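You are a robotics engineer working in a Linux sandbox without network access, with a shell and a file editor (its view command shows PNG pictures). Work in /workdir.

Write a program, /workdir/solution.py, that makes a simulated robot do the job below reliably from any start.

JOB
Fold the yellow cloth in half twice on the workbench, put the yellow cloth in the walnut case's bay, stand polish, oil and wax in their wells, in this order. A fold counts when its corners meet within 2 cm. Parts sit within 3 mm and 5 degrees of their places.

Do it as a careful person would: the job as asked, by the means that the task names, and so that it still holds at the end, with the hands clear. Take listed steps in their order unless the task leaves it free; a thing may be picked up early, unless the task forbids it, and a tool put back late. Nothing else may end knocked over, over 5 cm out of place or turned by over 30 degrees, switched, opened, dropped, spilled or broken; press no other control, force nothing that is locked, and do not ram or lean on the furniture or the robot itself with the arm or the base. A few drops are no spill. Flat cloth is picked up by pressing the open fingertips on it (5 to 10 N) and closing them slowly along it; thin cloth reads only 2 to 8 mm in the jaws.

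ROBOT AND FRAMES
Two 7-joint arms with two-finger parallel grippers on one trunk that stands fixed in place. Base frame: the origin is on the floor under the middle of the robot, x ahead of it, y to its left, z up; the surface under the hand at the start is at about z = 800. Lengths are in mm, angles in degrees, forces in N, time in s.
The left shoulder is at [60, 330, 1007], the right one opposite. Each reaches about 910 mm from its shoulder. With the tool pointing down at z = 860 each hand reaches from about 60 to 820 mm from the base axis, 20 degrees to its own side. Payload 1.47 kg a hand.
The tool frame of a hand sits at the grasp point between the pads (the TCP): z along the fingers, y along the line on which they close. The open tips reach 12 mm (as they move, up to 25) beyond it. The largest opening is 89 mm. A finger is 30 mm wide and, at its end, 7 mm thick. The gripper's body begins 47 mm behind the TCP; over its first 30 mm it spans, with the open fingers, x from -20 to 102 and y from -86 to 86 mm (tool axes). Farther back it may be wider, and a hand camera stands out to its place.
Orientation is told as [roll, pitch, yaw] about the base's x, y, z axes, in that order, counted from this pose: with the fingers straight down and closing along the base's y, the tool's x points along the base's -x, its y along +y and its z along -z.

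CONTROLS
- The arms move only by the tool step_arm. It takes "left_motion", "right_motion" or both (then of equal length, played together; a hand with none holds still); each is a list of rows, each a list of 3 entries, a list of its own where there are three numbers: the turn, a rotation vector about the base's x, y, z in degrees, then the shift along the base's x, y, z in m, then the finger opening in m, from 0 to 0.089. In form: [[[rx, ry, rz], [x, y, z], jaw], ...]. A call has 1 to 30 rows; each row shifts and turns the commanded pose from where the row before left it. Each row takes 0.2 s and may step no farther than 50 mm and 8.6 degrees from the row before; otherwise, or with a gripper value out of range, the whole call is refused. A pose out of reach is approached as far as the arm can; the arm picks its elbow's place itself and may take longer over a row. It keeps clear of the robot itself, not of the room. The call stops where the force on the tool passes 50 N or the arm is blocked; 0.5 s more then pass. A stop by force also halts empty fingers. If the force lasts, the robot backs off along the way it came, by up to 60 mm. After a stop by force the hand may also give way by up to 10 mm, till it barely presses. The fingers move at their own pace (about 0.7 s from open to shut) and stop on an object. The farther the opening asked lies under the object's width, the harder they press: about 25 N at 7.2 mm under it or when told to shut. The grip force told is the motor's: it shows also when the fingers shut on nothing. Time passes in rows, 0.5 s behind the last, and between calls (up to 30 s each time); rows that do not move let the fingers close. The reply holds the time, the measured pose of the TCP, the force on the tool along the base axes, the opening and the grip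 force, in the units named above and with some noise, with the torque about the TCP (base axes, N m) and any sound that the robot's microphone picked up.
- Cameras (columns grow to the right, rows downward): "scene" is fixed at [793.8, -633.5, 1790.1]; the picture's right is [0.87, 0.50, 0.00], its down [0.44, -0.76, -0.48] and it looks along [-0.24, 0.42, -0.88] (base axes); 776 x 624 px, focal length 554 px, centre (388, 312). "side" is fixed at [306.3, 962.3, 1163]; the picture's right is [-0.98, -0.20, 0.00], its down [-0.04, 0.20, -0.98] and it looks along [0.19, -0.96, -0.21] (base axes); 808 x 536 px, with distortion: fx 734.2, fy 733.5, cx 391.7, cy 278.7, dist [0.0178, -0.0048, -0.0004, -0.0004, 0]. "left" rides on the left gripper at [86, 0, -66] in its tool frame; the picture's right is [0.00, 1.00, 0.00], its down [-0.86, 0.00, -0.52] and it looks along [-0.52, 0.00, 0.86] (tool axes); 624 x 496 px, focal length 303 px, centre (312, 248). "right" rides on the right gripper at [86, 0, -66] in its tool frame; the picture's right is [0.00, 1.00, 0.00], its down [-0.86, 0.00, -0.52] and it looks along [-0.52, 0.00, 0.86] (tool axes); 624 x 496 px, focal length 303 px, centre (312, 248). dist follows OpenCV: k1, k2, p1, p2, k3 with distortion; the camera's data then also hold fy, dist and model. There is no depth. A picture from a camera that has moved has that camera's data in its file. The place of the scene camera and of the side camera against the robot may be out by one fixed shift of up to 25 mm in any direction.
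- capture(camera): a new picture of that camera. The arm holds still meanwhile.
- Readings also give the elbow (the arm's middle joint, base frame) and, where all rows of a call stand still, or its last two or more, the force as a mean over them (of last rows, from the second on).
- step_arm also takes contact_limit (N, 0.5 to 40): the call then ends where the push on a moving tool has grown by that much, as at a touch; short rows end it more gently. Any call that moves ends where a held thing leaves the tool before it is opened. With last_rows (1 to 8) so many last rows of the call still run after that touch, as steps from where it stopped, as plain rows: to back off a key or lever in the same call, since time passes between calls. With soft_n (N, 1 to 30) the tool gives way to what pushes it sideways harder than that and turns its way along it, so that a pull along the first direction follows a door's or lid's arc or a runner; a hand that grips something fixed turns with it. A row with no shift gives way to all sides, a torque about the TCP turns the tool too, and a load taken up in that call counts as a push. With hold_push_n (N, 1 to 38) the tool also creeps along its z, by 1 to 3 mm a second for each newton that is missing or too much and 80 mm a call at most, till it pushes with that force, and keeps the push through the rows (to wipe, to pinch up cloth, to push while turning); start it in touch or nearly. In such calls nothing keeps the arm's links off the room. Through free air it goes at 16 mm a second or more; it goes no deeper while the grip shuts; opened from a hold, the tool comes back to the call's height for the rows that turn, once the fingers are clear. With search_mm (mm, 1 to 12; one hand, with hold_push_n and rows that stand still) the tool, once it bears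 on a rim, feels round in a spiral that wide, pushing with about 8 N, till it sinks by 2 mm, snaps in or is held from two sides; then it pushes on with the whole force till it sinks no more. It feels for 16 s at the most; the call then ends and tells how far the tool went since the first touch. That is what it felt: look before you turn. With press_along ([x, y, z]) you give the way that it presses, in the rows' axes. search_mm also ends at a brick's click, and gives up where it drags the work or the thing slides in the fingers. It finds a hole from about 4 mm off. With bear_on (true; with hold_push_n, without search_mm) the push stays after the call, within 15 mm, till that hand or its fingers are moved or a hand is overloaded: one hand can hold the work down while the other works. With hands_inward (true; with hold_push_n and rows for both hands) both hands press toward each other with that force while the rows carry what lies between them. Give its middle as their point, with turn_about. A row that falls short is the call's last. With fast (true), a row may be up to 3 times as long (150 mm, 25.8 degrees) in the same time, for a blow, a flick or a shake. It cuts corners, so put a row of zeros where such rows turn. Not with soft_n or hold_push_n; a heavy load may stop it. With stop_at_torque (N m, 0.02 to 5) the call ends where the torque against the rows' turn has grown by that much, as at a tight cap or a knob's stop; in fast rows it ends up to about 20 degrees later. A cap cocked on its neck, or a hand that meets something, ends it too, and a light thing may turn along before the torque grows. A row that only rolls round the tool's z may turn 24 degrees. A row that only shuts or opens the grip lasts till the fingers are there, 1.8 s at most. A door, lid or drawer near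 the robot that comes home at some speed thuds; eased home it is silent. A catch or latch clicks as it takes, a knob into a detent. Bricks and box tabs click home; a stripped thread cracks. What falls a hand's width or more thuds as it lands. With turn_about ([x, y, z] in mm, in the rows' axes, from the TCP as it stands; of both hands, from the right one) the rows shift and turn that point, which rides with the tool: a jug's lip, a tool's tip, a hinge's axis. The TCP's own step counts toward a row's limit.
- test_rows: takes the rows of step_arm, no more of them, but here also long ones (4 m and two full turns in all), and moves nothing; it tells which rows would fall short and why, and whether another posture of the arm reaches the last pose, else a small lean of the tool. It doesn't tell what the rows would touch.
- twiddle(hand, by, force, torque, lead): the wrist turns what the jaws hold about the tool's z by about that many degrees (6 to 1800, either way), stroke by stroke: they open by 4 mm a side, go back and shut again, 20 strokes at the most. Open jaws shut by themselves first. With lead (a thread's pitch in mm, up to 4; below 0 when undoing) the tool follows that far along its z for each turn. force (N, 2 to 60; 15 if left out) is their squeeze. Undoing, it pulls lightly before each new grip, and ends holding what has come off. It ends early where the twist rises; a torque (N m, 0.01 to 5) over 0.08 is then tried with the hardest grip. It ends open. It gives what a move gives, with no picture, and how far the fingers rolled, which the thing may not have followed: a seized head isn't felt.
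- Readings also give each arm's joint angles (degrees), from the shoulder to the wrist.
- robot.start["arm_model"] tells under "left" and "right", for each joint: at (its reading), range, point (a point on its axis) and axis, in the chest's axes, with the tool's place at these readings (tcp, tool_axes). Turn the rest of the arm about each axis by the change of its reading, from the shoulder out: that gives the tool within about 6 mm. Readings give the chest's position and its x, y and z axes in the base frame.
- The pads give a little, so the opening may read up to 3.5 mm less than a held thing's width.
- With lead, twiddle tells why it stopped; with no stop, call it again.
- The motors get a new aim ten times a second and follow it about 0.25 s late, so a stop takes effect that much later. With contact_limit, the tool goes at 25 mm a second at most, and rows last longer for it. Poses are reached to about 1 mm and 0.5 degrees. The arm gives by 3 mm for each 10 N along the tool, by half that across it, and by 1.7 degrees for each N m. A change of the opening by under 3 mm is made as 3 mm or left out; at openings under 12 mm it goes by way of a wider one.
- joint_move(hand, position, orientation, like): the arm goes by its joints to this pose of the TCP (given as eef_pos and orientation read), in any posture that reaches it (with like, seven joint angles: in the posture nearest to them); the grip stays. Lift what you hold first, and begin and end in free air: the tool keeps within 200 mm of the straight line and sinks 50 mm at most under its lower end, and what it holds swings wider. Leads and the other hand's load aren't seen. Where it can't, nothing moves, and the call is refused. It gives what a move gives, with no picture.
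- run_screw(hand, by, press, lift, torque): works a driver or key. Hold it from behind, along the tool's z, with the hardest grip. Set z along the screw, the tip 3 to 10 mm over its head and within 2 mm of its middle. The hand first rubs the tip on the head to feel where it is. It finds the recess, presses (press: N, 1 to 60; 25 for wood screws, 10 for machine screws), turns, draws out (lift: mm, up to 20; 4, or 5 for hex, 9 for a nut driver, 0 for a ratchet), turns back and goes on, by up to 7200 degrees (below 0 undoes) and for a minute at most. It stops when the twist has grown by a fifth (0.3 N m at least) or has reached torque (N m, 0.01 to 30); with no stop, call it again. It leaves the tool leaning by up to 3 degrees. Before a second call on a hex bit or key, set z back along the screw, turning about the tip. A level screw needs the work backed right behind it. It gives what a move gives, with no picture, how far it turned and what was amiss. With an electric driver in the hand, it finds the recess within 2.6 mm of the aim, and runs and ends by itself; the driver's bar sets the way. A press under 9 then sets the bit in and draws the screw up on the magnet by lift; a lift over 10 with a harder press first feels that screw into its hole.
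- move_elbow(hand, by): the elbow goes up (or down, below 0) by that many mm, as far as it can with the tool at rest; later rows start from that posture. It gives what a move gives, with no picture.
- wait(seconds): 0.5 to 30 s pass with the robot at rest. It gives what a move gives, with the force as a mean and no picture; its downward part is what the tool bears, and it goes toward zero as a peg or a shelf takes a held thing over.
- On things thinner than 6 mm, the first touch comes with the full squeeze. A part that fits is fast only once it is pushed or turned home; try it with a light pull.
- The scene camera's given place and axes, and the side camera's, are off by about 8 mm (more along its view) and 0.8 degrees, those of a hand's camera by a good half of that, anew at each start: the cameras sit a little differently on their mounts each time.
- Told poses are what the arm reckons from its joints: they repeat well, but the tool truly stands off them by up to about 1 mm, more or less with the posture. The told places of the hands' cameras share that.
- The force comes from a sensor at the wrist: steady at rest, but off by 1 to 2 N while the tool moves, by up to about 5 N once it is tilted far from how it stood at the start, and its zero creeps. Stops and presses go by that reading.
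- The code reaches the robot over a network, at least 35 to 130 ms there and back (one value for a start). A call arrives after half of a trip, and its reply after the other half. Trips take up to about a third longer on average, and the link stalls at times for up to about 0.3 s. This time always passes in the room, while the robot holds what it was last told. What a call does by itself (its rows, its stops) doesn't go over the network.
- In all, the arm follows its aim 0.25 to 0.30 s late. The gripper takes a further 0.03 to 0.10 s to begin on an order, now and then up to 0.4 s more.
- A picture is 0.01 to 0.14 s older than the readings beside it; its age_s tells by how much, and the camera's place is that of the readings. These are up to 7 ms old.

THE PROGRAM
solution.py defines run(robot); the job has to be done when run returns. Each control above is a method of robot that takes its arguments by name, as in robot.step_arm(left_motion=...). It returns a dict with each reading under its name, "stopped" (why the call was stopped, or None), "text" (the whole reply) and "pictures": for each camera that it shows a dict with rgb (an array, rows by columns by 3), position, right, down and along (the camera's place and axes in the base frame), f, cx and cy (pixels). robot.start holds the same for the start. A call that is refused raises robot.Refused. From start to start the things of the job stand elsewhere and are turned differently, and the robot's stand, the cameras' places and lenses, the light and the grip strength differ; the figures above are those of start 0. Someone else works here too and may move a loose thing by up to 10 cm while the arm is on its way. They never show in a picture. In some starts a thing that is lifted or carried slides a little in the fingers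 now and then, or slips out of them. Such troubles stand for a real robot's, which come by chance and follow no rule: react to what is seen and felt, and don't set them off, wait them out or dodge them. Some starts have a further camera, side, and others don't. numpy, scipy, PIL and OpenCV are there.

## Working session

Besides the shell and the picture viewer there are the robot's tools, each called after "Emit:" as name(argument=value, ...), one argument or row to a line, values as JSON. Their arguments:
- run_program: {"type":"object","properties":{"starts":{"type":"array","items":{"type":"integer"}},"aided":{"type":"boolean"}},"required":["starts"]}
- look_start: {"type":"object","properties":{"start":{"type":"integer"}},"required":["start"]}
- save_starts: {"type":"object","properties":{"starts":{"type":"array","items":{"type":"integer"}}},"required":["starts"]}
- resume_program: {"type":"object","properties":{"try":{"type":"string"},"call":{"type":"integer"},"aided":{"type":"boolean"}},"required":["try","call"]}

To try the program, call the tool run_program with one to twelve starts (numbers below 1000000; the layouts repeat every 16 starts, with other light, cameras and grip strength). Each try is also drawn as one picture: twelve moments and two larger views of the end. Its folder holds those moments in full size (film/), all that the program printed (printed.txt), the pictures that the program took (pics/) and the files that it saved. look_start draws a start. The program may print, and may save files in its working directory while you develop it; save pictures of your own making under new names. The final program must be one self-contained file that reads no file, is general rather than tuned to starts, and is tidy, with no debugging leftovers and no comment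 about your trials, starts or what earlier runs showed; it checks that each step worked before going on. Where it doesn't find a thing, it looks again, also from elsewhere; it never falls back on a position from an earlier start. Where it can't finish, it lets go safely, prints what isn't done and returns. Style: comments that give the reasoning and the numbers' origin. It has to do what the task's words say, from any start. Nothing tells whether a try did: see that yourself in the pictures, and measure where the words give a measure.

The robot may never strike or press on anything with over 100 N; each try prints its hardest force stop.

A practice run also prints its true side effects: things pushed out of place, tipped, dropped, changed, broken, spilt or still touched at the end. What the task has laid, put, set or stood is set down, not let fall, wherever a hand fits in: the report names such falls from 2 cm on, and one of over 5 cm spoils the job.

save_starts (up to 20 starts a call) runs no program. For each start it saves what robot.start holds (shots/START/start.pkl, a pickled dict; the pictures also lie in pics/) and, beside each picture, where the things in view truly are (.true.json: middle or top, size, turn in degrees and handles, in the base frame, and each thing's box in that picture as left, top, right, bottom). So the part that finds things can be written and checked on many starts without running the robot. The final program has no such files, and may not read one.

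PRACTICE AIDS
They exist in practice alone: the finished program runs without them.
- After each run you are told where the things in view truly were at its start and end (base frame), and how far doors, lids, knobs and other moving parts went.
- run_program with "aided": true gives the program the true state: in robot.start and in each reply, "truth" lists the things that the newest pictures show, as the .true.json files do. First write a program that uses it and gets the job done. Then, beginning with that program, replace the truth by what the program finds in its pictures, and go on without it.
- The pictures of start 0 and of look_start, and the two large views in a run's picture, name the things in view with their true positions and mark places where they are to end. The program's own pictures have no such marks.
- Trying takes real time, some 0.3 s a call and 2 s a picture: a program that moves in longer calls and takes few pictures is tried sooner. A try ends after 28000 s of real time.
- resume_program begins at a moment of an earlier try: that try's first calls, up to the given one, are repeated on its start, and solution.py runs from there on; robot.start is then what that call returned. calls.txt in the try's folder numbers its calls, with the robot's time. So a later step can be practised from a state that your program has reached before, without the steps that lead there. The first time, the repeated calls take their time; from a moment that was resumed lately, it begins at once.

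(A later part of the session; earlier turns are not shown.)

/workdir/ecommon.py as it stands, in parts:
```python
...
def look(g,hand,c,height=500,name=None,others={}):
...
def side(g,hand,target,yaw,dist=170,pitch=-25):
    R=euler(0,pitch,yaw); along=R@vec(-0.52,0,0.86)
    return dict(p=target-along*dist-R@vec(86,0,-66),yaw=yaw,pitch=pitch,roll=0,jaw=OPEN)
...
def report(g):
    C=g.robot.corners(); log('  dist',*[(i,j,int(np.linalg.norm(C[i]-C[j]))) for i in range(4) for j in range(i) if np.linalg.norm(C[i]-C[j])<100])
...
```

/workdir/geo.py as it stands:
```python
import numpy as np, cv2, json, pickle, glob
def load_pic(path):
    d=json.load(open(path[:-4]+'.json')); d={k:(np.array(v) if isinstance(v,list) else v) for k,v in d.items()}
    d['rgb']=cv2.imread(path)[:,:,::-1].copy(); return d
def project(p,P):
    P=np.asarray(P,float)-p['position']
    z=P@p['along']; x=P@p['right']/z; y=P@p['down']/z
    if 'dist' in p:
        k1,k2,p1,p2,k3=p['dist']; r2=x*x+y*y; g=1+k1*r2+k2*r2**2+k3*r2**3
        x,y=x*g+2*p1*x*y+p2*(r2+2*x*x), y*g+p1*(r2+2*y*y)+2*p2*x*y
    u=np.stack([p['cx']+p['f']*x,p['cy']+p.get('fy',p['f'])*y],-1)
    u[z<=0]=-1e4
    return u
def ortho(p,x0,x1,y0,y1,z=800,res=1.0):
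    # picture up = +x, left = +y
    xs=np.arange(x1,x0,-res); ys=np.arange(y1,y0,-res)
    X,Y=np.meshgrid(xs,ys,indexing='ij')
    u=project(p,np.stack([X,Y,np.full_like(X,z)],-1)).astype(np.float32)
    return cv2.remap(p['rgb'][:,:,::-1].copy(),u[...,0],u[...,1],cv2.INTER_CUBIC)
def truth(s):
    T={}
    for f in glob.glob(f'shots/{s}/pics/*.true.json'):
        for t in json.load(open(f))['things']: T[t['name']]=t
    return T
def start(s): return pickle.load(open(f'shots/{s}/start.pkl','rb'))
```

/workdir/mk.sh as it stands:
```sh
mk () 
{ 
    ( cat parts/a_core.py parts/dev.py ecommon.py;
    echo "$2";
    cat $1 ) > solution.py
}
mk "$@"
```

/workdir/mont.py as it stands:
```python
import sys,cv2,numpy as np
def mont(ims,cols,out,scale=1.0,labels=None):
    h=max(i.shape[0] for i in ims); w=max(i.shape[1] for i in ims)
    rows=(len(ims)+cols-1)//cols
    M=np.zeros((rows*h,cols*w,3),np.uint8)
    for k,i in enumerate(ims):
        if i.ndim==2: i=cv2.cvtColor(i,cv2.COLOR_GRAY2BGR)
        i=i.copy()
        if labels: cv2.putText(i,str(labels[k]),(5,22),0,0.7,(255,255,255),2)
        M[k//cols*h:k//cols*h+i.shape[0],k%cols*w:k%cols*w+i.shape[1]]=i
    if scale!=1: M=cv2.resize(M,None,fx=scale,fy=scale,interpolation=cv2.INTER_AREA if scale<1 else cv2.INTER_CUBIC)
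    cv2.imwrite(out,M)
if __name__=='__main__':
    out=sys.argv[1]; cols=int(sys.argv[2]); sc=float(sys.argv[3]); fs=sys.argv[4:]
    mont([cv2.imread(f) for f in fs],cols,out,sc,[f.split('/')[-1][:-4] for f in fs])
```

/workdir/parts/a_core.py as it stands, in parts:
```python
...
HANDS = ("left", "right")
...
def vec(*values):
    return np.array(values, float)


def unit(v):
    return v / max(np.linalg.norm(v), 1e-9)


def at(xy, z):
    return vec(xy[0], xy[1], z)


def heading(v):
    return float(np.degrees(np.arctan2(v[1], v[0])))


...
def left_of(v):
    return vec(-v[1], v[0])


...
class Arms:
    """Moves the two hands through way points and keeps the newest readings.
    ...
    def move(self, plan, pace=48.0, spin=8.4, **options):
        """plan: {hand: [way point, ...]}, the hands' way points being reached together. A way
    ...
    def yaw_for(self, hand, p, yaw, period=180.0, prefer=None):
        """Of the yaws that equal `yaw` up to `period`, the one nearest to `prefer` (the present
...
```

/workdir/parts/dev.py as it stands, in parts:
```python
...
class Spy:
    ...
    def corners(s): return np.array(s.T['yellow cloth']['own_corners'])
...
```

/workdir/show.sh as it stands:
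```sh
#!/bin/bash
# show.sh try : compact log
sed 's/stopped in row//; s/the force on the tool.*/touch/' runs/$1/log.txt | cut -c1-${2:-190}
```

Emit:
resume_program(
  try="009_start14",
  call=90,
  aided=true,
)

```text
start 14: the program ran to its end; ended at 226 s after 15 calls; force stops 0; side effects: none; picture: runs/012_start14/film.png
truly, at the start (base frame, mm): yellow cloth middle [618.0, 313.0, 825.0], its own corners [[671.0, 320.0, 801.0], [614.0, 402.0, 801.0], [674.0, 351.0, 827.0], [574.0, 215.0, 806.0]], 19% lying open; workbench top [510.0, 20.0, 802.0], turned -90.0 degrees; walnut case's bay top [604.0, -192.0, 812.0], turned -93.0 degrees; walnut case middle [602.0, -232.0, 818.0], turned -93.0 degrees; guitar polish bottle middle [666.0, -430.0, 854.0], turned -89.0 degrees; fretboard oil bottle middle [592.0, -427.0, 846.0], turned -86.0 degrees; fret wax tin middle [517.0, -424.0, 822.0], turned -93.0 degrees; drill chuck middle [700.0, -750.0, 1132.0], turned to -0.2 degrees (shut 0.0, open 360.0); drill quill middle [700.0, -750.0, 1240.0], slid to 48.6 (shut 0.0, open 60.0); plywood board middle [678.0, -751.0, 977.0], turned -91.0 degrees; grip mat middle [685.0, -765.0, 972.0], its own corners [[552.0, -560.0, 972.0], [552.0, -961.0, 972.0], [760.0, -974.0, 972.0], [850.0, -560.0, 972.0]], 100% lying open
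truly, at the end (base frame, mm): yellow cloth middle [464.0, 228.0, 816.0], its own corners [[363.0, 196.0, 801.0], [434.0, 186.0, 802.0], [496.0, 138.0, 801.0], [379.0, 192.0, 804.0]], 28% lying open; workbench top [510.0, 20.0, 802.0], turned -90.0 degrees; walnut case's bay top [604.0, -192.0, 812.0], turned -93.0 degrees; walnut case middle [602.0, -232.0, 818.0], turned -93.0 degrees; guitar polish bottle middle [666.0, -431.0, 854.0], turned -89.0 degrees; fretboard oil bottle middle [592.0, -427.0, 846.0], turned -86.0 degrees; fret wax tin middle [517.0, -424.0, 822.0], turned -93.0 degrees; black neck bolt middle [791.0, 99.0, 840.0], turned -101.0 degrees; left bench drawer middle [472.0, 250.0, 678.0], slid to 0.0 (shut 0.0, open 340.0); sanding block middle [820.0, 370.0, 815.0], turned -10.0 degrees; mahogany trial block middle [791.0, 99.0, 818.0], turned -101.0 degrees; right bench drawer middle [471.0, -330.0, 678.0], slid to 0.0 (shut 0.0, open 340.0); cardboard sheet middle [667.0, -155.0, 802.0], turned -92.0 degrees
truly, parts that move: drill chuck turns from 0 (shut) to 360 (open) degrees: -0.2 at the start, -0.2 to -0.2 on the way, -0.2 at the end; drill quill slides from 0 (shut) to 60 (open) mm: 48.6 at the start, 48.6 to 48.6 on the way, 48.6 at the end; left bench drawer slides from 0 (shut) to 340 (open) mm: 0 at the start, 0 to 0 on the way, 0 at the end; right bench drawer slides from 0 (shut) to 340 (open) mm: 0 at the start, 0 to 0 on the way, 0 at the end
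```

```bash
cd /workdir; ./show.sh 011_start14 220; ./show.sh 012_start14 220; python3 mont.py v/a.png 6 0.45 $(ls runs/011_start14/pics/*.png | tail -6)  $(ls runs/012_start14/pics/*.png | tail -6)
```

```text
#1 t=203.5(8s) l[526.2, 206.3, 845.5] [5, 0, 90] F[0.0, 0.3, 0.2] w70.7 g0| 
#2 t=206.0(11s) l[526.7, 206.4, 825.1] [5, 0, 90] F[-1.1, 1.1, 2.0] w70.7 g1|  10 (left hand): touch
#3 t=207.2(6s) l[527.4, 206.0, 824.5] [5, 0, 90] F[0.4, 0.6, 4.4] w71.5 g2| 
#4 cap left [[409, 131, 801], [455, 130, 801], [409, 139, 802], [408, 150, 802]] 0.25 823.0
#5 t=208.8(11s) l[531.8, 205.4, 831.1] [8, 0, 90] F[4.6, 2.1, 11.2] w35.5 g3| 
#6 cap left [[413, 131, 801], [454, 129, 801], [415, 140, 802], [413, 151, 802]] 0.25 822.0
#7 t=210.8(21s) l[530.4, 203.6, 830.5] [12, 0, 90] F[3.0, 1.0, 22.0] w9.9 g26| 
#8 cap left [[419, 133, 801], [451, 129, 801], [424, 141, 803], [420, 153, 802]] 0.22 830.0
#9 t=213.7(22s) l[446.8, 203.6, 1001.9] [1, 0, 90] F[-0.1, 0.2, -0.2] w8.0 g20| 
#10 cap side [[444, 131, 876], [443, 138, 891], [426, 133, 887], [435, 148, 879]] 0.08 1001.0
#11 t=217.2(25s) l[593.8, 204.4, 838.5] [0, 0, 90] F[-0.2, 0.0, 0.8] w8.0 g20| 
#12 cap left [[522, 137, 804], [553, 139, 805], [499, 140, 810], [501, 156, 807]] 0.19 839.0
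#13 t=219.1(9s) l[593.6, 204.7, 900.8] [0, 0, 90] F[-0.5, 0.2, 0.3] w40.0 g0| 
#14 t=221.1(2s) l[548.8, 267.9, 1011.7] [0, 17, 90] F[-0.2, -0.2, -0.1] w88.3 g0| 
#15 cap left [[509, 138, 804], [552, 138, 804], [485, 141, 805], [488, 157, 805]] 0.24 825.0
  dist (1, 0, 43) (2, 0, 24) (2, 1, 67) (3, 0, 28) (3, 1, 66) (3, 2, 16)
#1 t=204.3(7s) l[476.9, 205.4, 844.7] [0, 0, 90] F[-0.3, -0.3, -0.1] w59.5 g0| 
#2 t=206.6(11s) l[478.2, 205.1, 827.4] [0, 0, 90] F[-0.8, 0.3, 2.0] w59.5 g0|  9 (left hand): touch
#3 t=207.8(9s) l[479.7, 204.7, 826.0] [0, 0, 90] F[0.9, 0.0, 7.2] w60.5 g2| 
#4 cap left [[408, 131, 801], [454, 129, 801], [408, 140, 802], [408, 150, 802]] 0.25 834.0
#5 t=214.9(51s) l[478.4, 205.0, 827.5] [0, 0, 90] F[-0.1, 0.2, 6.5] w29.6 g1| 
#6 cap left [[397, 131, 801], [443, 128, 801], [406, 142, 810], [397, 150, 802]] 0.23 836.0
#7 t=217.1(15s) l[478.0, 204.4, 828.9] [0, 0, 90] F[-2.3, -1.1, 10.3] w5.6 g21| 
#8 cap left [[398, 131, 801], [444, 129, 801], [417, 139, 807], [397, 151, 802]] 0.22 837.0
#9 t=219.2(18s) l[406.9, 205.2, 1009.6] [0, 0, 90] F[-0.1, 0.2, -0.2] w1.9 g11| 
#10 cap side [[364, 193, 801], [436, 188, 801], [407, 141, 925], [375, 174, 810]] 0.12 996.0
#11 t=222.5(17s) l[547.0, 205.3, 837.9] [1, 0, 90] F[-0.4, 0.0, 0.4] w1.9 g11| 
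#12 cap left [[363, 197, 801], [434, 186, 801], [497, 140, 801], [380, 193, 806]] 0.27 853.0
#13 t=224.2(13s) l[547.0, 205.5, 898.9] [0, 0, 90] F[-0.7, -0.1, -0.2] w40.0 g0| 
#14 t=225.5(3s) l[547.2, 268.4, 1011.9] [0, 17, 90] F[-0.2, 0.1, -0.1] w88.8 g0| 
#15 cap left [[363, 196, 801], [434, 186, 802], [496, 138, 801], [379, 192, 804]] 0.28 853.0
  dist (1, 0, 71) (2, 1, 78) (3, 0, 16) (3, 1, 55)
```

View /workdir/v/a.png

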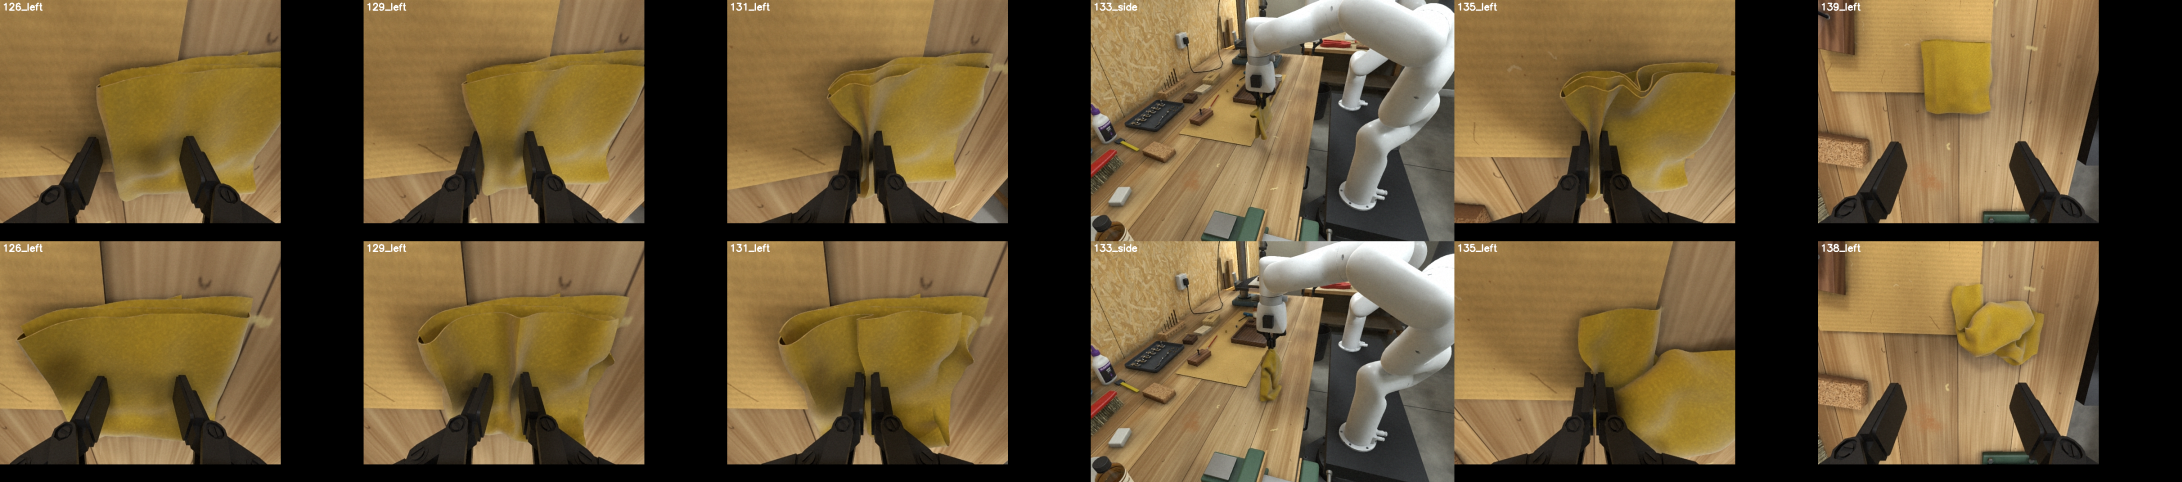

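```bash
cd /workdir; grep -h "left the tool" runs/004*/log.txt | head -2 | cut -c1-300; cat > e11.py <<'EOF'
def run(robot):
    robot=Spy(robot); g=Arms(robot)
    x0=250; c=vec(x0+215,140)
    robot.capture(camera='left'); C=robot.corners()[:,:2]; m=C.mean(0)
    C[3]+=vec(-4,10)
    a,b=(C[0]+C[1])/2,(C[2]+C[3])/2; e=unit(a-b)
    P={'left':a-e*INSET,'right':b+e*INSET}
    Y={'left':g.yaw_for('left',a,heading(e)+180,360),'right':g.yaw_for('right',b,heading(e),360)}
    g.move({h:[dict(p=at(P[h],880),yaw=Y[h],pitch=0,roll=0,jaw=W),dict(z=833)] for h in P})
    g.move({h:[dict(rows=5)] for h in P},hold_push_n=PUSH)
    g.move({h:[dict(jaw=0,rows=2)] for h in P},hold_push_n=PUSH)
    g.move({h:[dict(z=840)] for h in P})
    robot.capture(camera='left');robot.capture(camera='right')
    d=left_of(e)
    g.move({h:[dict(p=at(P[h]-d*0,900)),dict(p=at(P[h]-d*80,995)),dict(rows=3)] for h in P})
    g.move({'left':[dict(p=g.aim['left'][:3]+at(e*12,0))],'right':[dict(p=g.aim['right'][:3]-at(e*12,0))]},contact_limit=3)
    robot.capture(camera='side')
    P={h:g.aim[h][:2]+d*80 for h in P}
    g.move({h:[dict(p=at(P[h]-d*50,965),pace=15),dict(p=at(P[h]+d*70,855),pace=25),dict(p=at(P[h]+d*110,834),pace=20)] for h in P})
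    g.move({h:[dict(jaw=40),dict(z=900)] for h in HANDS})
    look(g,'left',c,400,'L3',{'right':[dict(p=vec(330,-300,1050))]}); report(g)
EOF
./mk.sh e11.py "INSET=26;W=36;PUSH=6"
```

```text
#21 t=77.1(9s) l[544.2, 349.5, 957.5] [0, 0, 167] F[0.3, 0.1, 0.2] w1.9 g28| r[490.6, 101.1, 958.4] [0, 0, -87] F[-0.4, 0.4, 0.3] w0.0 g20| stopped in row 4 (right hand): the held thing left the tool; the commanded pose is now the
#6 t=19.0(6s) l[619.0, 587.6, 934.6] [0, 0, 177] F[-0.3, -1.0, 0.0] w0.0 g7| stopped in row 3 (left hand): the held thing left the tool; the commanded pose is now the 
```

Emit:
resume_program(
  try="006_start14",
  call=52,
  aided=true,
)

```text
start 14: the program ran to its end; ended at 152 s after 14 calls; force stops 0; side effects: none; picture: runs/013_start14/film.png
truly, at the start (base frame, mm): yellow cloth middle [618.0, 313.0, 825.0], its own corners [[671.0, 320.0, 801.0], [614.0, 402.0, 801.0], [674.0, 351.0, 827.0], [574.0, 215.0, 806.0]], 19% lying open; workbench top [510.0, 20.0, 802.0], turned -90.0 degrees; walnut case's bay top [604.0, -192.0, 812.0], turned -93.0 degrees; walnut case middle [602.0, -232.0, 818.0], turned -93.0 degrees; guitar polish bottle middle [666.0, -430.0, 854.0], turned -89.0 degrees; fretboard oil bottle middle [592.0, -427.0, 846.0], turned -86.0 degrees; fret wax tin middle [517.0, -424.0, 822.0], turned -93.0 degrees; drill chuck middle [700.0, -750.0, 1132.0], turned to -0.2 degrees (shut 0.0, open 360.0); drill quill middle [700.0, -750.0, 1240.0], slid to 48.6 (shut 0.0, open 60.0); plywood board middle [678.0, -751.0, 977.0], turned -91.0 degrees; grip mat middle [685.0, -765.0, 972.0], its own corners [[552.0, -560.0, 972.0], [552.0, -961.0, 972.0], [760.0, -974.0, 972.0], [850.0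, -560.0, 972.0]], 100% lying open
truly, at the end (base frame, mm): yellow cloth middle [425.0, 207.0, 804.0], its own corners [[579.0, 155.0, 805.0], [563.0, 143.0, 807.0], [280.0, 133.0, 801.0], [322.0, 148.0, 801.0]], 51% lying open; workbench top [510.0, 20.0, 802.0], turned -90.0 degrees; walnut case's bay top [604.0, -192.0, 812.0], turned -93.0 degrees; walnut case middle [602.0, -232.0, 818.0], turned -93.0 degrees; guitar polish bottle middle [667.0, -431.0, 854.0], turned -89.0 degrees; fretboard oil bottle middle [592.0, -427.0, 846.0], turned -86.0 degrees; fret wax tin middle [517.0, -424.0, 822.0], turned -93.0 degrees; right bench drawer middle [471.0, -330.0, 678.0], slid to 0.0 (shut 0.0, open 340.0); cardboard sheet middle [667.0, -155.0, 802.0], turned -92.0 degrees
truly, parts that move: drill chuck turns from 0 (shut) to 360 (open) degrees: -0.2 at the start, -0.2 to -0.2 on the way, -0.2 at the end; drill quill slides from 0 (shut) to 60 (open) mm: 48.6 at the start, 48.6 to 48.6 on the way, 48.6 at the end; right bench drawer slides from 0 (shut) to 340 (open) mm: 0 at the start, 0 to 0 on the way, 0 at the end; left bench drawer slides from 0 (shut) to 340 (open) mm: 0 at the start, 0 to 0 on the way, 0 at the end; vise jaw slides from 0 (shut) to 90 (open) mm: 80 at the start, 80 to 80 on the way, 80 at the end; vise handle turns from 0 (shut) to 8100 (open) degrees: 7200 at the start, 7200 to 7200 on the way, 7200 at the end
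```

```bash
cd /workdir; cut -c1-330 runs/013_start14/log.txt; python3 mont.py v/a.png 4 0.6 $(ls runs/013_start14/pics/*.png | tail -4) 
```

```text
#1 cap left [[562, 309, 804], [575, 21, 805], [293, -2, 801], [293, 274, 818]] 0.96 818.0
#2 t=134.4(8s) l[542.4, 162.3, 832.3] [0, 0, -175] F[-0.2, -0.4, -0.1] w35.5 g0| r[316.4, 143.9, 832.5] [0, 0, 5] F[0.0, 0.1, 0.0] w37.1 g0| 
#3 t=136.5(12s) l[543.8, 162.0, 829.4] [0, 0, -175] F[-0.5, 0.0, 6.6] w36.0 g0| r[317.1, 144.9, 824.9] [0, 0, 5] F[-0.6, -0.9, 7.0] w33.6 g1| 
#4 t=138.2(13s) l[544.0, 161.6, 829.6] [0, 0, -175] F[-0.9, 0.1, 6.4] w1.9 g28| r[317.6, 144.8, 824.9] [0, 0, 5] F[0.1, 0.3, 5.4] w2.4 g4| 
#5 t=139.2(6s) l[542.0, 162.5, 833.0] [0, 0, -175] F[-0.3, -0.2, 0.0] w1.9 g28| r[316.6, 143.1, 836.1] [0, 0, 5] F[-0.1, 0.2, -0.1] w1.9 g4| 
#6 cap left [[562, 292, 803], [563, 35, 805], [278, 29, 801], [289, 252, 818]] 0.84 825.0
#7 cap right [[562, 292, 803], [563, 35, 805], [278, 29, 801], [289, 252, 818]] 0.84 825.0
#8 t=141.6(13s) l[549.4, 82.7, 995.2] [0, 0, -175] F[-0.5, -0.1, -0.2] w1.9 g28| r[324.4, 63.5, 995.1] [0, 0, 5] F[0.2, 0.2, -0.3] w1.9 g4| 
#9 t=142.8(5s) l[553.0, 83.5, 994.2] [0, 0, -175] F[-0.3, 0.0, -0.2] w1.9 g28| r[319.7, 63.8, 995.8] [0, 0, 5] F[0.2, 0.4, 0.1] w1.9 g3| stopped in row 1 (left hand): the force on the tool changed by as much as was asked; the c
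#10 cap side [[579, 82, 838], [567, 79, 839], [286, 67, 846], [304, 91, 860]] 0.09 984.0
#11 t=146.1(18s) l[536.5, 272.8, 834.9] [0, 0, -175] F[-0.4, 0.1, 0.3] w1.9 g28| r[303.3, 253.4, 834.1] [0, 0, 5] F[-0.3, 0.2, 1.1] w2.4 g4| 
#12 t=147.9(7s) l[536.1, 272.9, 901.7] [0, 0, -175] F[-0.1, -0.2, 0.3] w40.0 g0| r[303.1, 252.7, 899.6] [0, 0, 5] F[-0.1, 0.1, -0.1] w40.3 g0| 
#13 t=151.7(4s) l[402.1, 139.7, 1112.8] [0, 17, -180] F[-0.5, -0.2, 0.4] w88.8 g0| r[329.8, -299.2, 1050.3] [0, 0, 5] F[-0.1, 0.5, -0.1] w40.3 g0| 
#14 cap left [[579, 155, 805], [563, 143, 807], [280, 133, 801], [322, 148, 801]] 0.51 815.0
  dist (1, 0, 20) (3, 2, 44)
```

View /workdir/v/a.png

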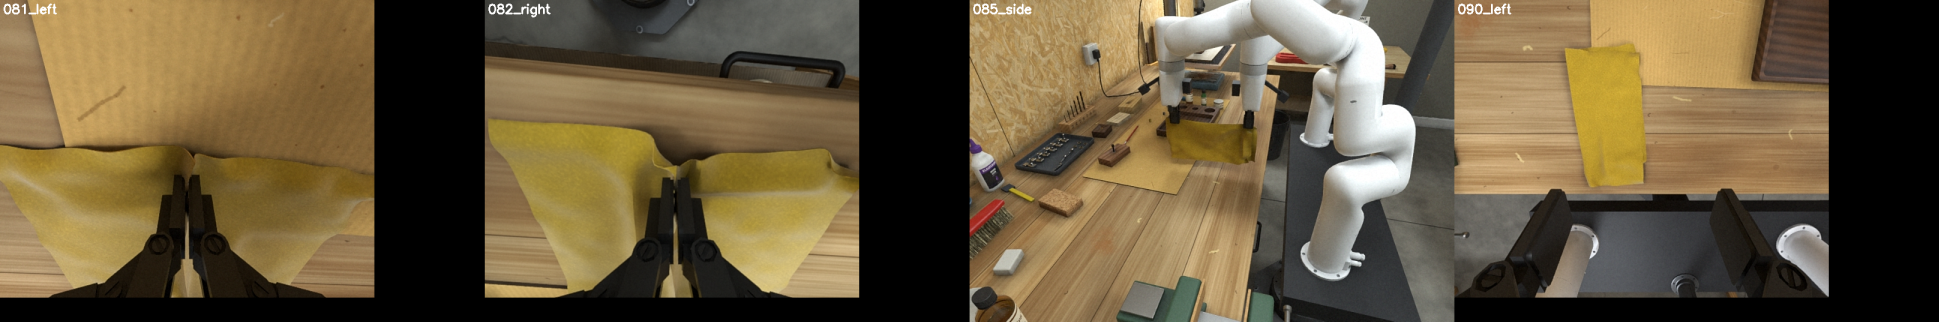

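```bash
cd /workdir; python3 - <<'EOF'
import cv2,mont,glob
def z(f,x0,y0,w,h,k): return cv2.resize(cv2.imread(f)[y0:y0+h,x0:x0+w],None,fx=k,fy=k,interpolation=cv2.INTER_CUBIC)
p='runs/013_start14/pics/'
ims=[z(p+'085_side.png',310,170,180,130,5),z(p+'090_left.png',160,60,180,260,2.5),cv2.imread(p+'082_right.png')]
import numpy as np
ims=[np.pad(i,((0,650-i.shape[0]),(0,0),(0,0))) for i in ims]
cv2.imwrite('v/a.png',np.hstack(ims))
EOF
cat runs/006_start14/log.txt | cut -c1-200 | tail -20
```

```text
#1 cap left [[621, 272, 818], [579, 10, 813], [400, -57, 801], [347, 224, 809]] 0.83 825.0
#2 t=101.5(7s) l[367.4, 208.4, 837.8] [0, 0, 101] F[-0.4, -0.3, 0.1] w40.3 g0| r[413.2, -34.6, 837.5] [0, 0, -79] F[-0.1, 0.2, -0.4] w40.0 g0| 
#3 t=103.5(7s) l[368.5, 207.8, 825.3] [0, 0, 101] F[-0.5, -0.2, 0.9] w40.3 g0| stopped in row 6 (left hand): the force on the tool changed by as much as was asked; the c
#4 t=105.5(9s) r[414.1, -34.7, 824.3] [0, 0, -79] F[0.2, 0.6, 1.1] w40.3 g0| stopped in row 7 (right hand): the force on the tool changed by as much as was asked; the 
#5 t=106.5(4s) l[368.8, 207.6, 825.2] [0, 0, 101] F[-1.4, 0.6, 6.7] w40.8 g1| r[414.5, -34.5, 823.9] [1, 0, -79] F[0.0, -0.2, 5.1] w40.3 g0| 
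#6 t=113.2(34s) l[370.0, 207.2, 826.2] [0, 0, 101] F[-1.2, -0.7, 8.4] w12.0 g1| r[415.1, -34.3, 825.3] [1, 0, -80] F[0.0, 0.0, 6.5] w11.2 g0| 
#7 t=118.8(34s) l[370.1, 207.4, 825.9] [0, 0, 101] F[-0.3, -0.5, 7.1] w3.2 g8| r[414.3, -34.1, 825.1] [0, 0, -79] F[-0.4, -0.3, 6.8] w2.4 g10| 
#8 t=119.6(5s) l[368.3, 208.0, 830.1] [0, 0, 101] F[-0.2, -0.4, 0.0] w2.9 g7| r[413.6, -35.3, 828.9] [0, 0, -79] F[-0.1, 0.5, -0.3] w1.9 g10| 
#9 cap left [[606, 282, 806], [564, 8, 812], [417, -53, 805], [366, 218, 816]] 0.77 823.0
#10 cap right [[606, 282, 806], [564, 8, 812], [417, -54, 805], [366, 218, 816]] 0.77 823.0
L 246.75 dy -10.65
#11 t=126.6(43s) l[319.3, 264.7, 832.1] [0, 0, 90] F[-0.2, -0.4, 0.1] w2.9 g6| r[319.1, 15.8, 832.3] [0, 0, -90] F[-0.2, 0.8, 0.2] w1.9 g10| 
#12 cap left [[562, 309, 804], [575, 21, 805], [319, -2, 808], [319, 275, 818]] 0.89 822.0
#13 cap right [[562, 309, 804], [575, 21, 805], [319, -2, 808], [319, 275, 818]] 0.89 822.0
#14 t=128.6(6s) l[319.3, 264.6, 899.9] [0, 0, 90] F[-0.3, -0.1, -0.1] w40.0 g0| r[319.1, 15.2, 900.5] [0, 0, -90] F[-0.3, 0.3, -0.3] w40.3 g0| 
#15 t=130.8(3s) l[464.6, 203.3, 1211.8] [0, 17, 90] F[0.1, 0.0, -0.2] w88.8 g0| r[328.7, -300.4, 1050.0] [0, 0, -90] F[0.1, 0.4, -0.3] w40.0 g0| 
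#16 cap left [[562, 309, 804], [575, 21, 805], [293, -2, 801], [293, 274, 818]] 0.96 818.0
```

View /workdir/v/a.png

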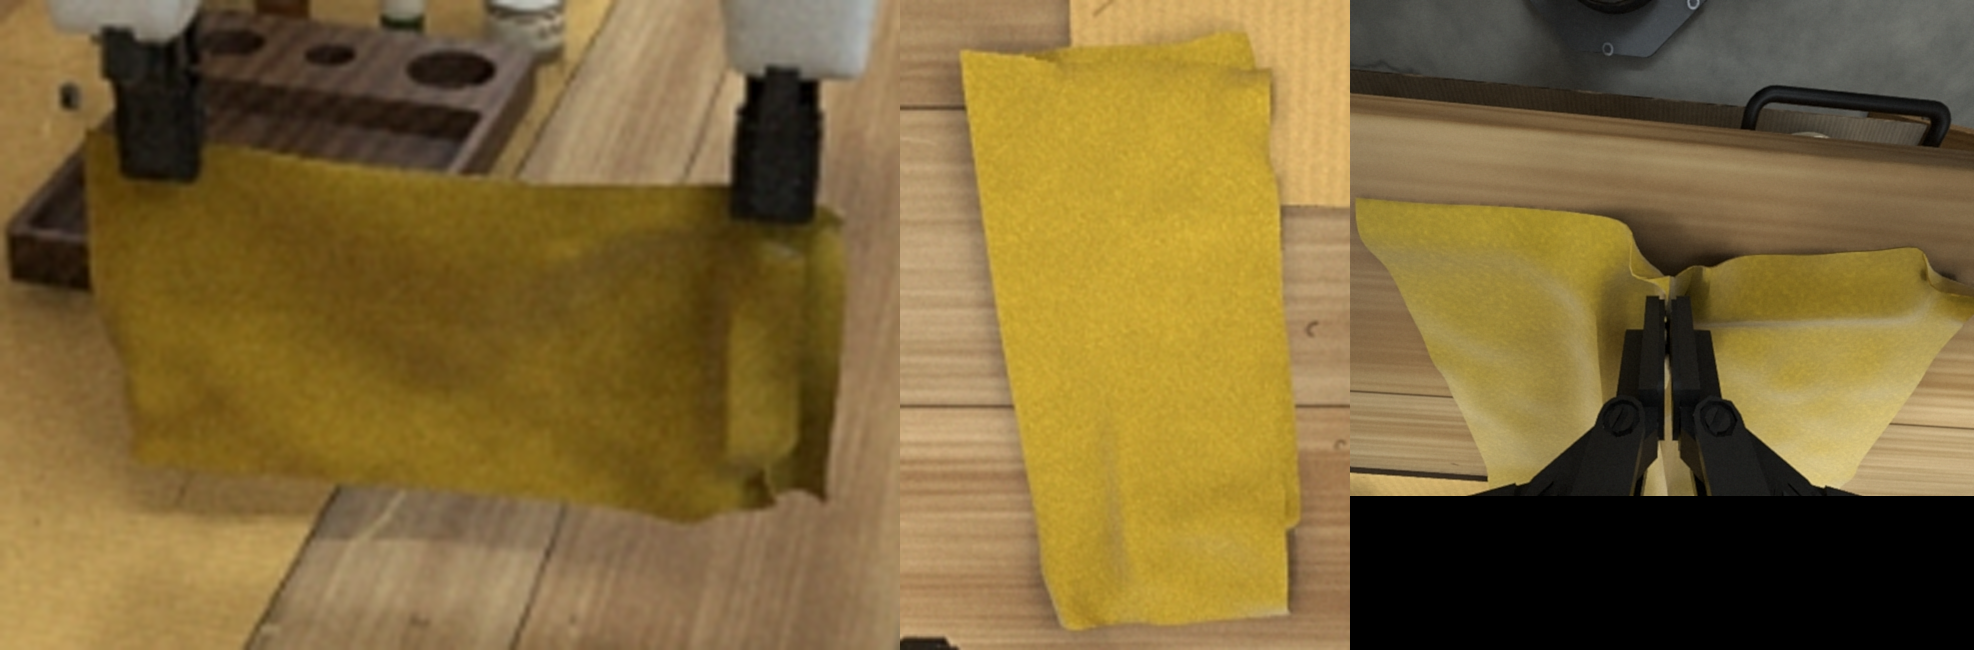

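```bash
cd /workdir; sed -n 60,64p runs/013_start14/calls.txt; cat > e12.py <<'EOF'
def run(robot):
    robot=Spy(robot); g=Arms(robot)
    def rows(L): return [[[0,0,0],[v/1000 for v in r],0] for r in L]
    def shake(L):
        robot.step_arm(left_motion=rows(L),right_motion=rows(L),fast=True)
        robot.wait(seconds=0.7); robot.capture(camera='side')
    robot.wait(seconds=3); robot.capture(camera='side')
    robot.step_arm(left_motion=rows([[0,0,40]]*3),right_motion=rows([[0,0,40]]*3))
    shake([[0,100,0],[0,-100,0]]*3)
    shake([[0,0,100],[0,0,-100]]*3)
    shake([[0,100,0],[0,100,0],[0,-100,0],[0,-100,0]]*2)
EOF
./mk.sh e12.py ""
```

```text
60 141.6 s step_arm
61 142.8 s step_arm
62 142.9 s capture
63 146.1 s step_arm
64 147.9 s step_arm
```

Emit:
resume_program(
  try="013_start14",
  call=62,
  aided=true,
)

```text
start 14: the program ran to its end; ended at 159 s after 12 calls; force stops 0; side effects: ck cloth is still touched; picture: runs/014_start14/film.png
truly, at the start (base frame, mm): yellow cloth middle [618.0, 313.0, 825.0], its own corners [[671.0, 320.0, 801.0], [614.0, 402.0, 801.0], [674.0, 351.0, 827.0], [574.0, 215.0, 806.0]], 19% lying open; workbench top [510.0, 20.0, 802.0], turned -90.0 degrees; walnut case's bay top [604.0, -192.0, 812.0], turned -93.0 degrees; walnut case middle [602.0, -232.0, 818.0], turned -93.0 degrees; guitar polish bottle middle [666.0, -430.0, 854.0], turned -89.0 degrees; fretboard oil bottle middle [592.0, -427.0, 846.0], turned -86.0 degrees; fret wax tin middle [517.0, -424.0, 822.0], turned -93.0 degrees; drill chuck middle [700.0, -750.0, 1132.0], turned to -0.2 degrees (shut 0.0, open 360.0); drill quill middle [700.0, -750.0, 1240.0], slid to 48.6 (shut 0.0, open 60.0); plywood board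 middle [678.0, -751.0, 977.0], turned -91.0 degrees; grip mat middle [685.0, -765.0, 972.0], its own corners [[552.0, -560.0, 972.0], [552.0, -961.0, 972.0], [760.0, -974.0, 972.0], [850.0, -560.0, 972.0]], 100% lying open
truly, at the end (base frame, mm): yellow cloth middle [434.0, 161.0, 1122.0], its own corners [[574.0, 175.0, 1045.0], [563.0, 179.0, 1046.0], [285.0, 144.0, 1065.0], [298.0, 154.0, 1073.0]], 8% lying open; workbench top [510.0, 20.0, 802.0], turned -90.0 degrees; walnut case's bay top [604.0, -192.0, 812.0], turned -93.0 degrees; walnut case middle [602.0, -232.0, 818.0], turned -93.0 degrees; guitar polish bottle middle [667.0, -431.0, 854.0], turned -89.0 degrees; fretboard oil bottle middle [592.0, -427.0, 846.0], turned -86.0 degrees; fret wax tin middle [517.0, -424.0, 822.0], turned -93.0 degrees; black neck bolt middle [791.0, 99.0, 840.0], turned -101.0 degrees
truly, parts that move: drill chuck turns from 0 (shut) to 360 (open) degrees: -0.2 at the start, -0.2 to -0.2 on the way, -0.2 at the end; drill quill slides from 0 (shut) to 60 (open) mm: 48.6 at the start, 48.6 to 48.6 on the way, 48.6 at the end; right bench drawer slides from 0 (shut) to 340 (open) mm: 0 at the start, 0 to 0 on the way, 0 at the end; left bench drawer slides from 0 (shut) to 340 (open) mm: 0 at the start, 0 to 0 on the way, 0 at the end
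```

```bash
cd /workdir; cut -c1-230 runs/014_start14/log.txt; python3 - <<'EOF'
import cv2,mont,glob
def z(f,x0,y0,w,h,k): return cv2.resize(cv2.imread(f)[y0:y0+h,x0:x0+w],None,fx=k,fy=k,interpolation=cv2.INTER_CUBIC)
fs=sorted(glob.glob('runs/014_start14/pics/*side.png'))[-4:]
mont.mont([z(f,300,60,200,240,2.5) for f in fs],4,'v/a.png')
EOF
```

```text
#1 t=146.5(19s) l[553.0, 83.4, 994.7] [0, 0, -175] F[-0.2, 0.2, -0.1] w1.9 g28| r[319.5, 63.6, 995.4] [0, 0, 5] F[0.2, 0.3, -0.1] w1.9 g3| 
#2 cap side [[580, 84, 838], [568, 81, 840], [287, 70, 846], [305, 94, 860]] 0.1 984.0
#3 t=148.0(10s) l[552.6, 83.2, 1115.3] [0, 0, -175] F[-0.5, -0.1, 0.0] w1.9 g28| r[319.6, 63.3, 1115.2] [0, 0, 5] F[0.1, 0.2, -0.1] w1.9 g3| 
#4 t=150.7(21s) l[551.9, 81.0, 1115.3] [0, 0, -175] F[-0.5, -0.8, -0.1] w1.9 g28| r[319.7, 62.8, 1115.6] [0, 0, 5] F[-0.1, 0.1, -0.3] w1.9 g3| 
#5 t=152.0(8s) l[552.7, 83.8, 1115.1] [0, 0, -175] F[-0.4, -0.2, -0.2] w1.9 g28| r[319.9, 63.3, 1115.4] [0, 0, 5] F[0.1, 0.4, -0.5] w1.9 g4| 
#6 cap side [[582, 84, 959], [570, 89, 959], [289, 68, 965], [303, 78, 972]] 0.08 1105.0
#7 t=153.9(13s) l[551.9, 83.4, 1202.2] [0, 0, -175] F[-0.2, -0.3, -0.3] w1.9 g28| r[319.7, 62.8, 1214.8] [0, 0, 5] F[0.2, 0.2, -0.1] w1.9 g4| 
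#8 t=155.4(8s) l[552.0, 83.5, 1202.0] [0, 0, -175] F[-0.3, -0.2, -0.3] w1.9 g28| r[319.8, 62.8, 1214.7] [0, 0, 5] F[0.0, 0.3, -0.2] w1.9 g3| 
#9 cap side [[576, 76, 1045], [564, 81, 1046], [284, 65, 1066], [298, 74, 1073]] 0.09 1203.0
#10 t=157.1(13s) l[551.6, 183.5, 1202.0] [0, 0, -175] F[-1.1, -0.3, 0.5] w1.9 g28| r[318.9, 143.0, 1214.2] [0, 0, 5] F[0.7, 0.5, -0.1] w1.9 g4| 
#11 t=158.4(7s) l[551.5, 183.4, 1201.9] [0, 0, -175] F[-1.1, -0.2, 0.2] w1.9 g28| r[318.9, 142.7, 1214.3] [0, 0, 5] F[1.0, 0.4, -0.4] w1.9 g4| 
#12 cap side [[574, 175, 1045], [563, 179, 1046], [285, 143, 1065], [298, 154, 1073]] 0.08 1203.0
```

View /workdir/v/a.png

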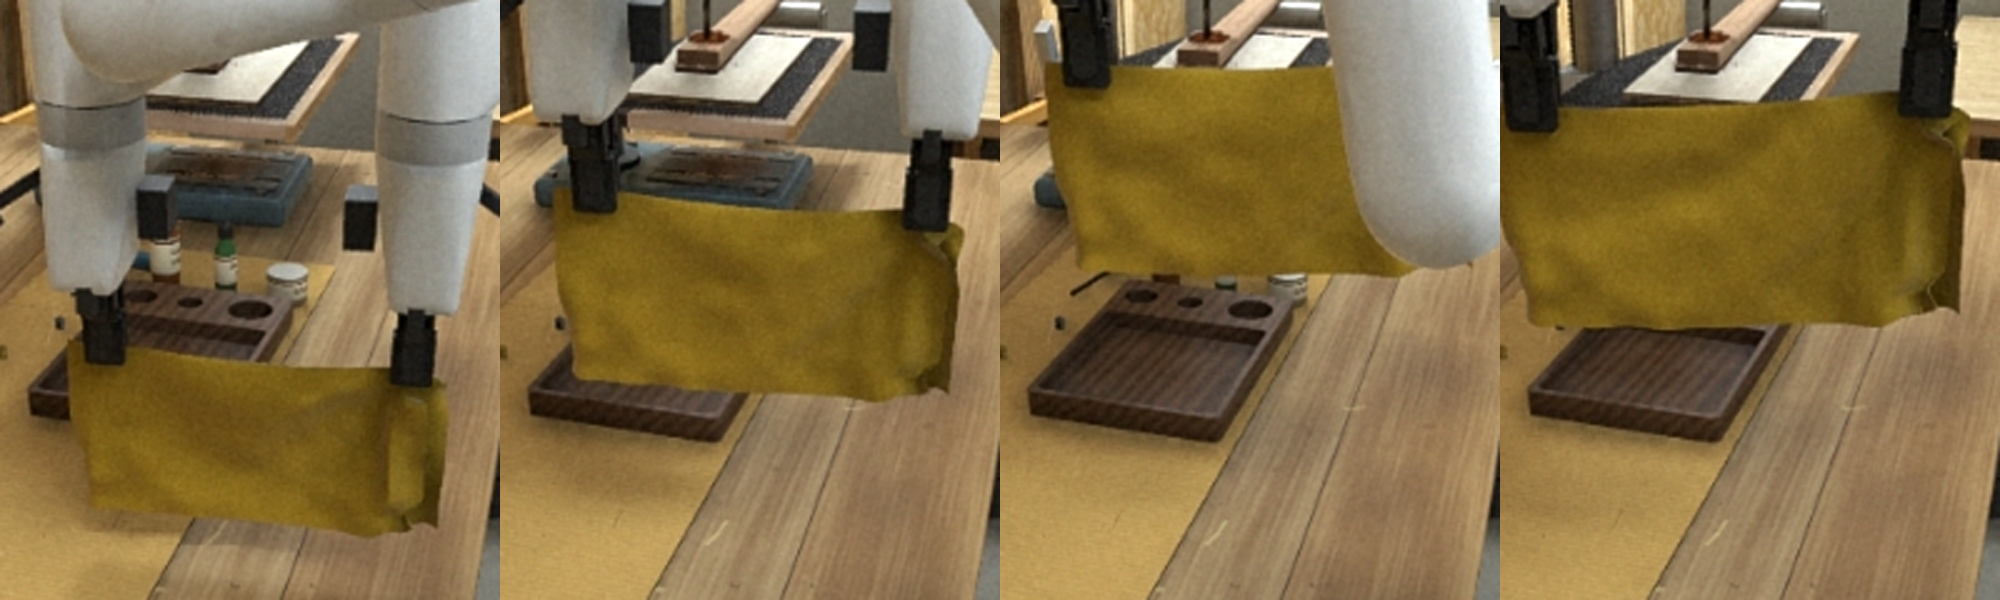

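```bash
cd /workdir; mkdir -p sim; cat > sim/cs.py <<'EOF'
import mujoco, numpy as np, cv2, time
from scipy.spatial.transform import Rotation as Ro
def build(n=15,young=2e4,thick=1e-3,mass=0.025,mu_c=0.3,mu_b=0.4,mu_f=1.2,dt=0.002,rad=0.001,solver='CG',damp=0.0,it=50,esol='0.004 1'):
    sp=0.29/(n-1)
    hands=''
    for k in range(2):
        hands+=f'''<body name="m{k}" mocap="true" pos="{k-0.5} 0 0.5">
        </body>'''
        for j,s in enumerate((1,-1)):
            hands+=f'<body name="f{k}{j}" mocap="true" pos="{k-0.5} {s*0.1} 0.5"/>'
    hands=''
    for k in range(2):
        hands+=f'''<body name="h{k}" pos="0 0 0" gravcomp="1">
          <joint name="h{k}x" type="slide" axis="1 0 0" armature="0.5"/><joint name="h{k}y" type="slide" axis="0 1 0" armature="0.5"/><joint name="h{k}z" type="slide" axis="0 0 1" armature="0.5"/>
          <joint name="h{k}w" axis="0 0 1" armature="0.02"/><joint name="h{k}p" axis="0 1 0" armature="0.02"/><joint name="h{k}r" axis="1 0 0" armature="0.02"/>
          <inertial pos="0 0 0" mass="0.5" diaginertia="0.002 0.002 0.002"/>'''
        for j,s in enumerate((1,-1)):
            hands+=f'''<body gravcomp="1"><joint name="h{k}f{j}" type="slide" axis="0 {s} 0" armature="0.3" range="0 0.045"/>
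            <geom name="g{k}{j}" type="box" size="0.015 0.0035 0.03" pos="0 {s*0.0035} 0.03" mass="0.05" friction="{mu_f}" contype="2" conaffinity="1" solref="0.004 1" solimp="0.95 0.99 0.001"/></body>'''
        hands+='</body>'
    act=''
    for k in range(2):
        for a,kp,kv in (('x',6000,150),('y',6000,150),('z',3300,120),('w',30,1.5),('p',30,1.5),('r',30,1.5)):
            act+=f'<position joint="h{k}{a}" kp="{kp}" kv="{kv}"/>'
        for j in range(2): act+=f'<position joint="h{k}f{j}" kp="6000" kv="100" forcerange="-25 25"/>'
    xml=f'''<mujoco><option timestep="{dt}" solver="{solver}" iterations="{it}" tolerance="1e-6" integrator="implicitfast" jacobian="sparse" cone="elliptic" impratio="5" viscosity="0.0" density="0"/>
    <size memory="200M"/>
    <worldbody><geom type="plane" size="2 2 0.1" friction="{mu_b}" contype="1" conaffinity="3" solref="0.004 1"/>
    {hands}
    <flexcomp name="c" type="grid" count="{n} {n} 1" spacing="{sp} {sp} {sp}" pos="0 0 {rad}" radius="{rad}" dim="2" mass="{mass}">
      <edge equality="true" damping="{damp}" solref="{esol}"/>
      <elasticity young="{young}" poisson="0" thickness="{thick}" elastic2d="bend"/>
      <contact condim="3" friction="{mu_c}" selfcollide="auto" internal="false" solref="0.004 1" contype="1" conaffinity="3"/>
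    </flexcomp></worldbody><actuator>{act}</actuator></mujoco>'''
    return mujoco.MjModel.from_xml_string(xml)
if __name__=='__main__':
    print(mujoco.__version__)
    for solver in ('CG','Newton'):
        m=build(solver=solver); d=mujoco.MjData(m)
        for k in range(2): d.qpos[k*8+2]=d.ctrl[k*8+2]=0.3; d.qpos[k*8]=d.ctrl[k*8]=k-0.5
        t=time.time(); mujoco.mj_step(m,d,250); print(solver,time.time()-t,d.ncon,d.nefc,d.flexvert_xpos[:,2].min())
EOF
python3 sim/cs.py
```

```text
3.10.0
CG 0.24970650672912598 50 766 -0.0020858400281990727
Newton 1.9823882579803467 50 766 -0.001724474620956931
```

```bash
cd /workdir; rm -rf sim; python3 mont.py v/a.png 3 0.7 shots/4/pics/*scene.png shots/4/pics/*side.png shots/4/pics/*right.png shots/9/pics/*scene.png shots/9/pics/*side.png shots/9/pics/*left.png; python3 - <<'EOF'
import geo
T=geo.truth(4)
for k in T:
    if any(w in k for w in ('drill','feed','plyw','mat','neck','key','vise')): print(k,{a:b for a,b in T[k].items() if a not in('name','box','corners')})
EOF
```

```text
drill chuck {'centre': [700.0, -600.0, 1132.0], 'moves': 'turns', 'axis': [0.0, 0.0, -1.0], 'pivot': [700.0, -600.0, 1139.0], 'now': -0.2, 'shut_open': [0.0, 360.0]}
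plywood board {'centre': [678.0, -601.0, 977.0], 'size': [323.0, 172.0, 9.0], 'yaw': -90.0, 'tilt': 0, 'foot_top_z': [973.0, 982.0]}
grip mat {'centre': [685.0, -615.0, 972.0], 'top_z': 972.0, 'own_corners': [[552.0, -410.0, 972.0], [552.0, -811.0, 972.0], [760.0, -823.0, 972.0], [850.0, -410.0, 972.0]], 'lies_open': 1.0}
drill press table {'centre': [695.0, -606.0, 954.0], 'moves': 'slides', 'axis': [0.0, 0.0, -1.0], 'now': 0.0, 'shut_open': [0.0, 40.0]}
drill quill {'centre': [700.0, -600.0, 1240.0], 'moves': 'slides', 'axis': [0.0, 0.0, -1.0], 'now': 48.6, 'shut_open': [0.0, 60.0]}
guitar neck {'centre': [702.0, -863.0, 996.0], 'size': [641.0, 74.0, 27.0], 'yaw': -90.0, 'tilt': 0, 'foot_top_z': [982.0, 1009.0]}
black neck bolt {'centre': [784.0, 267.0, 840.0], 'size': [10.0, 10.0, 41.0], 'yaw': -97.0, 'tilt': 0, 'foot_top_z': [819.0, 860.0]}
```

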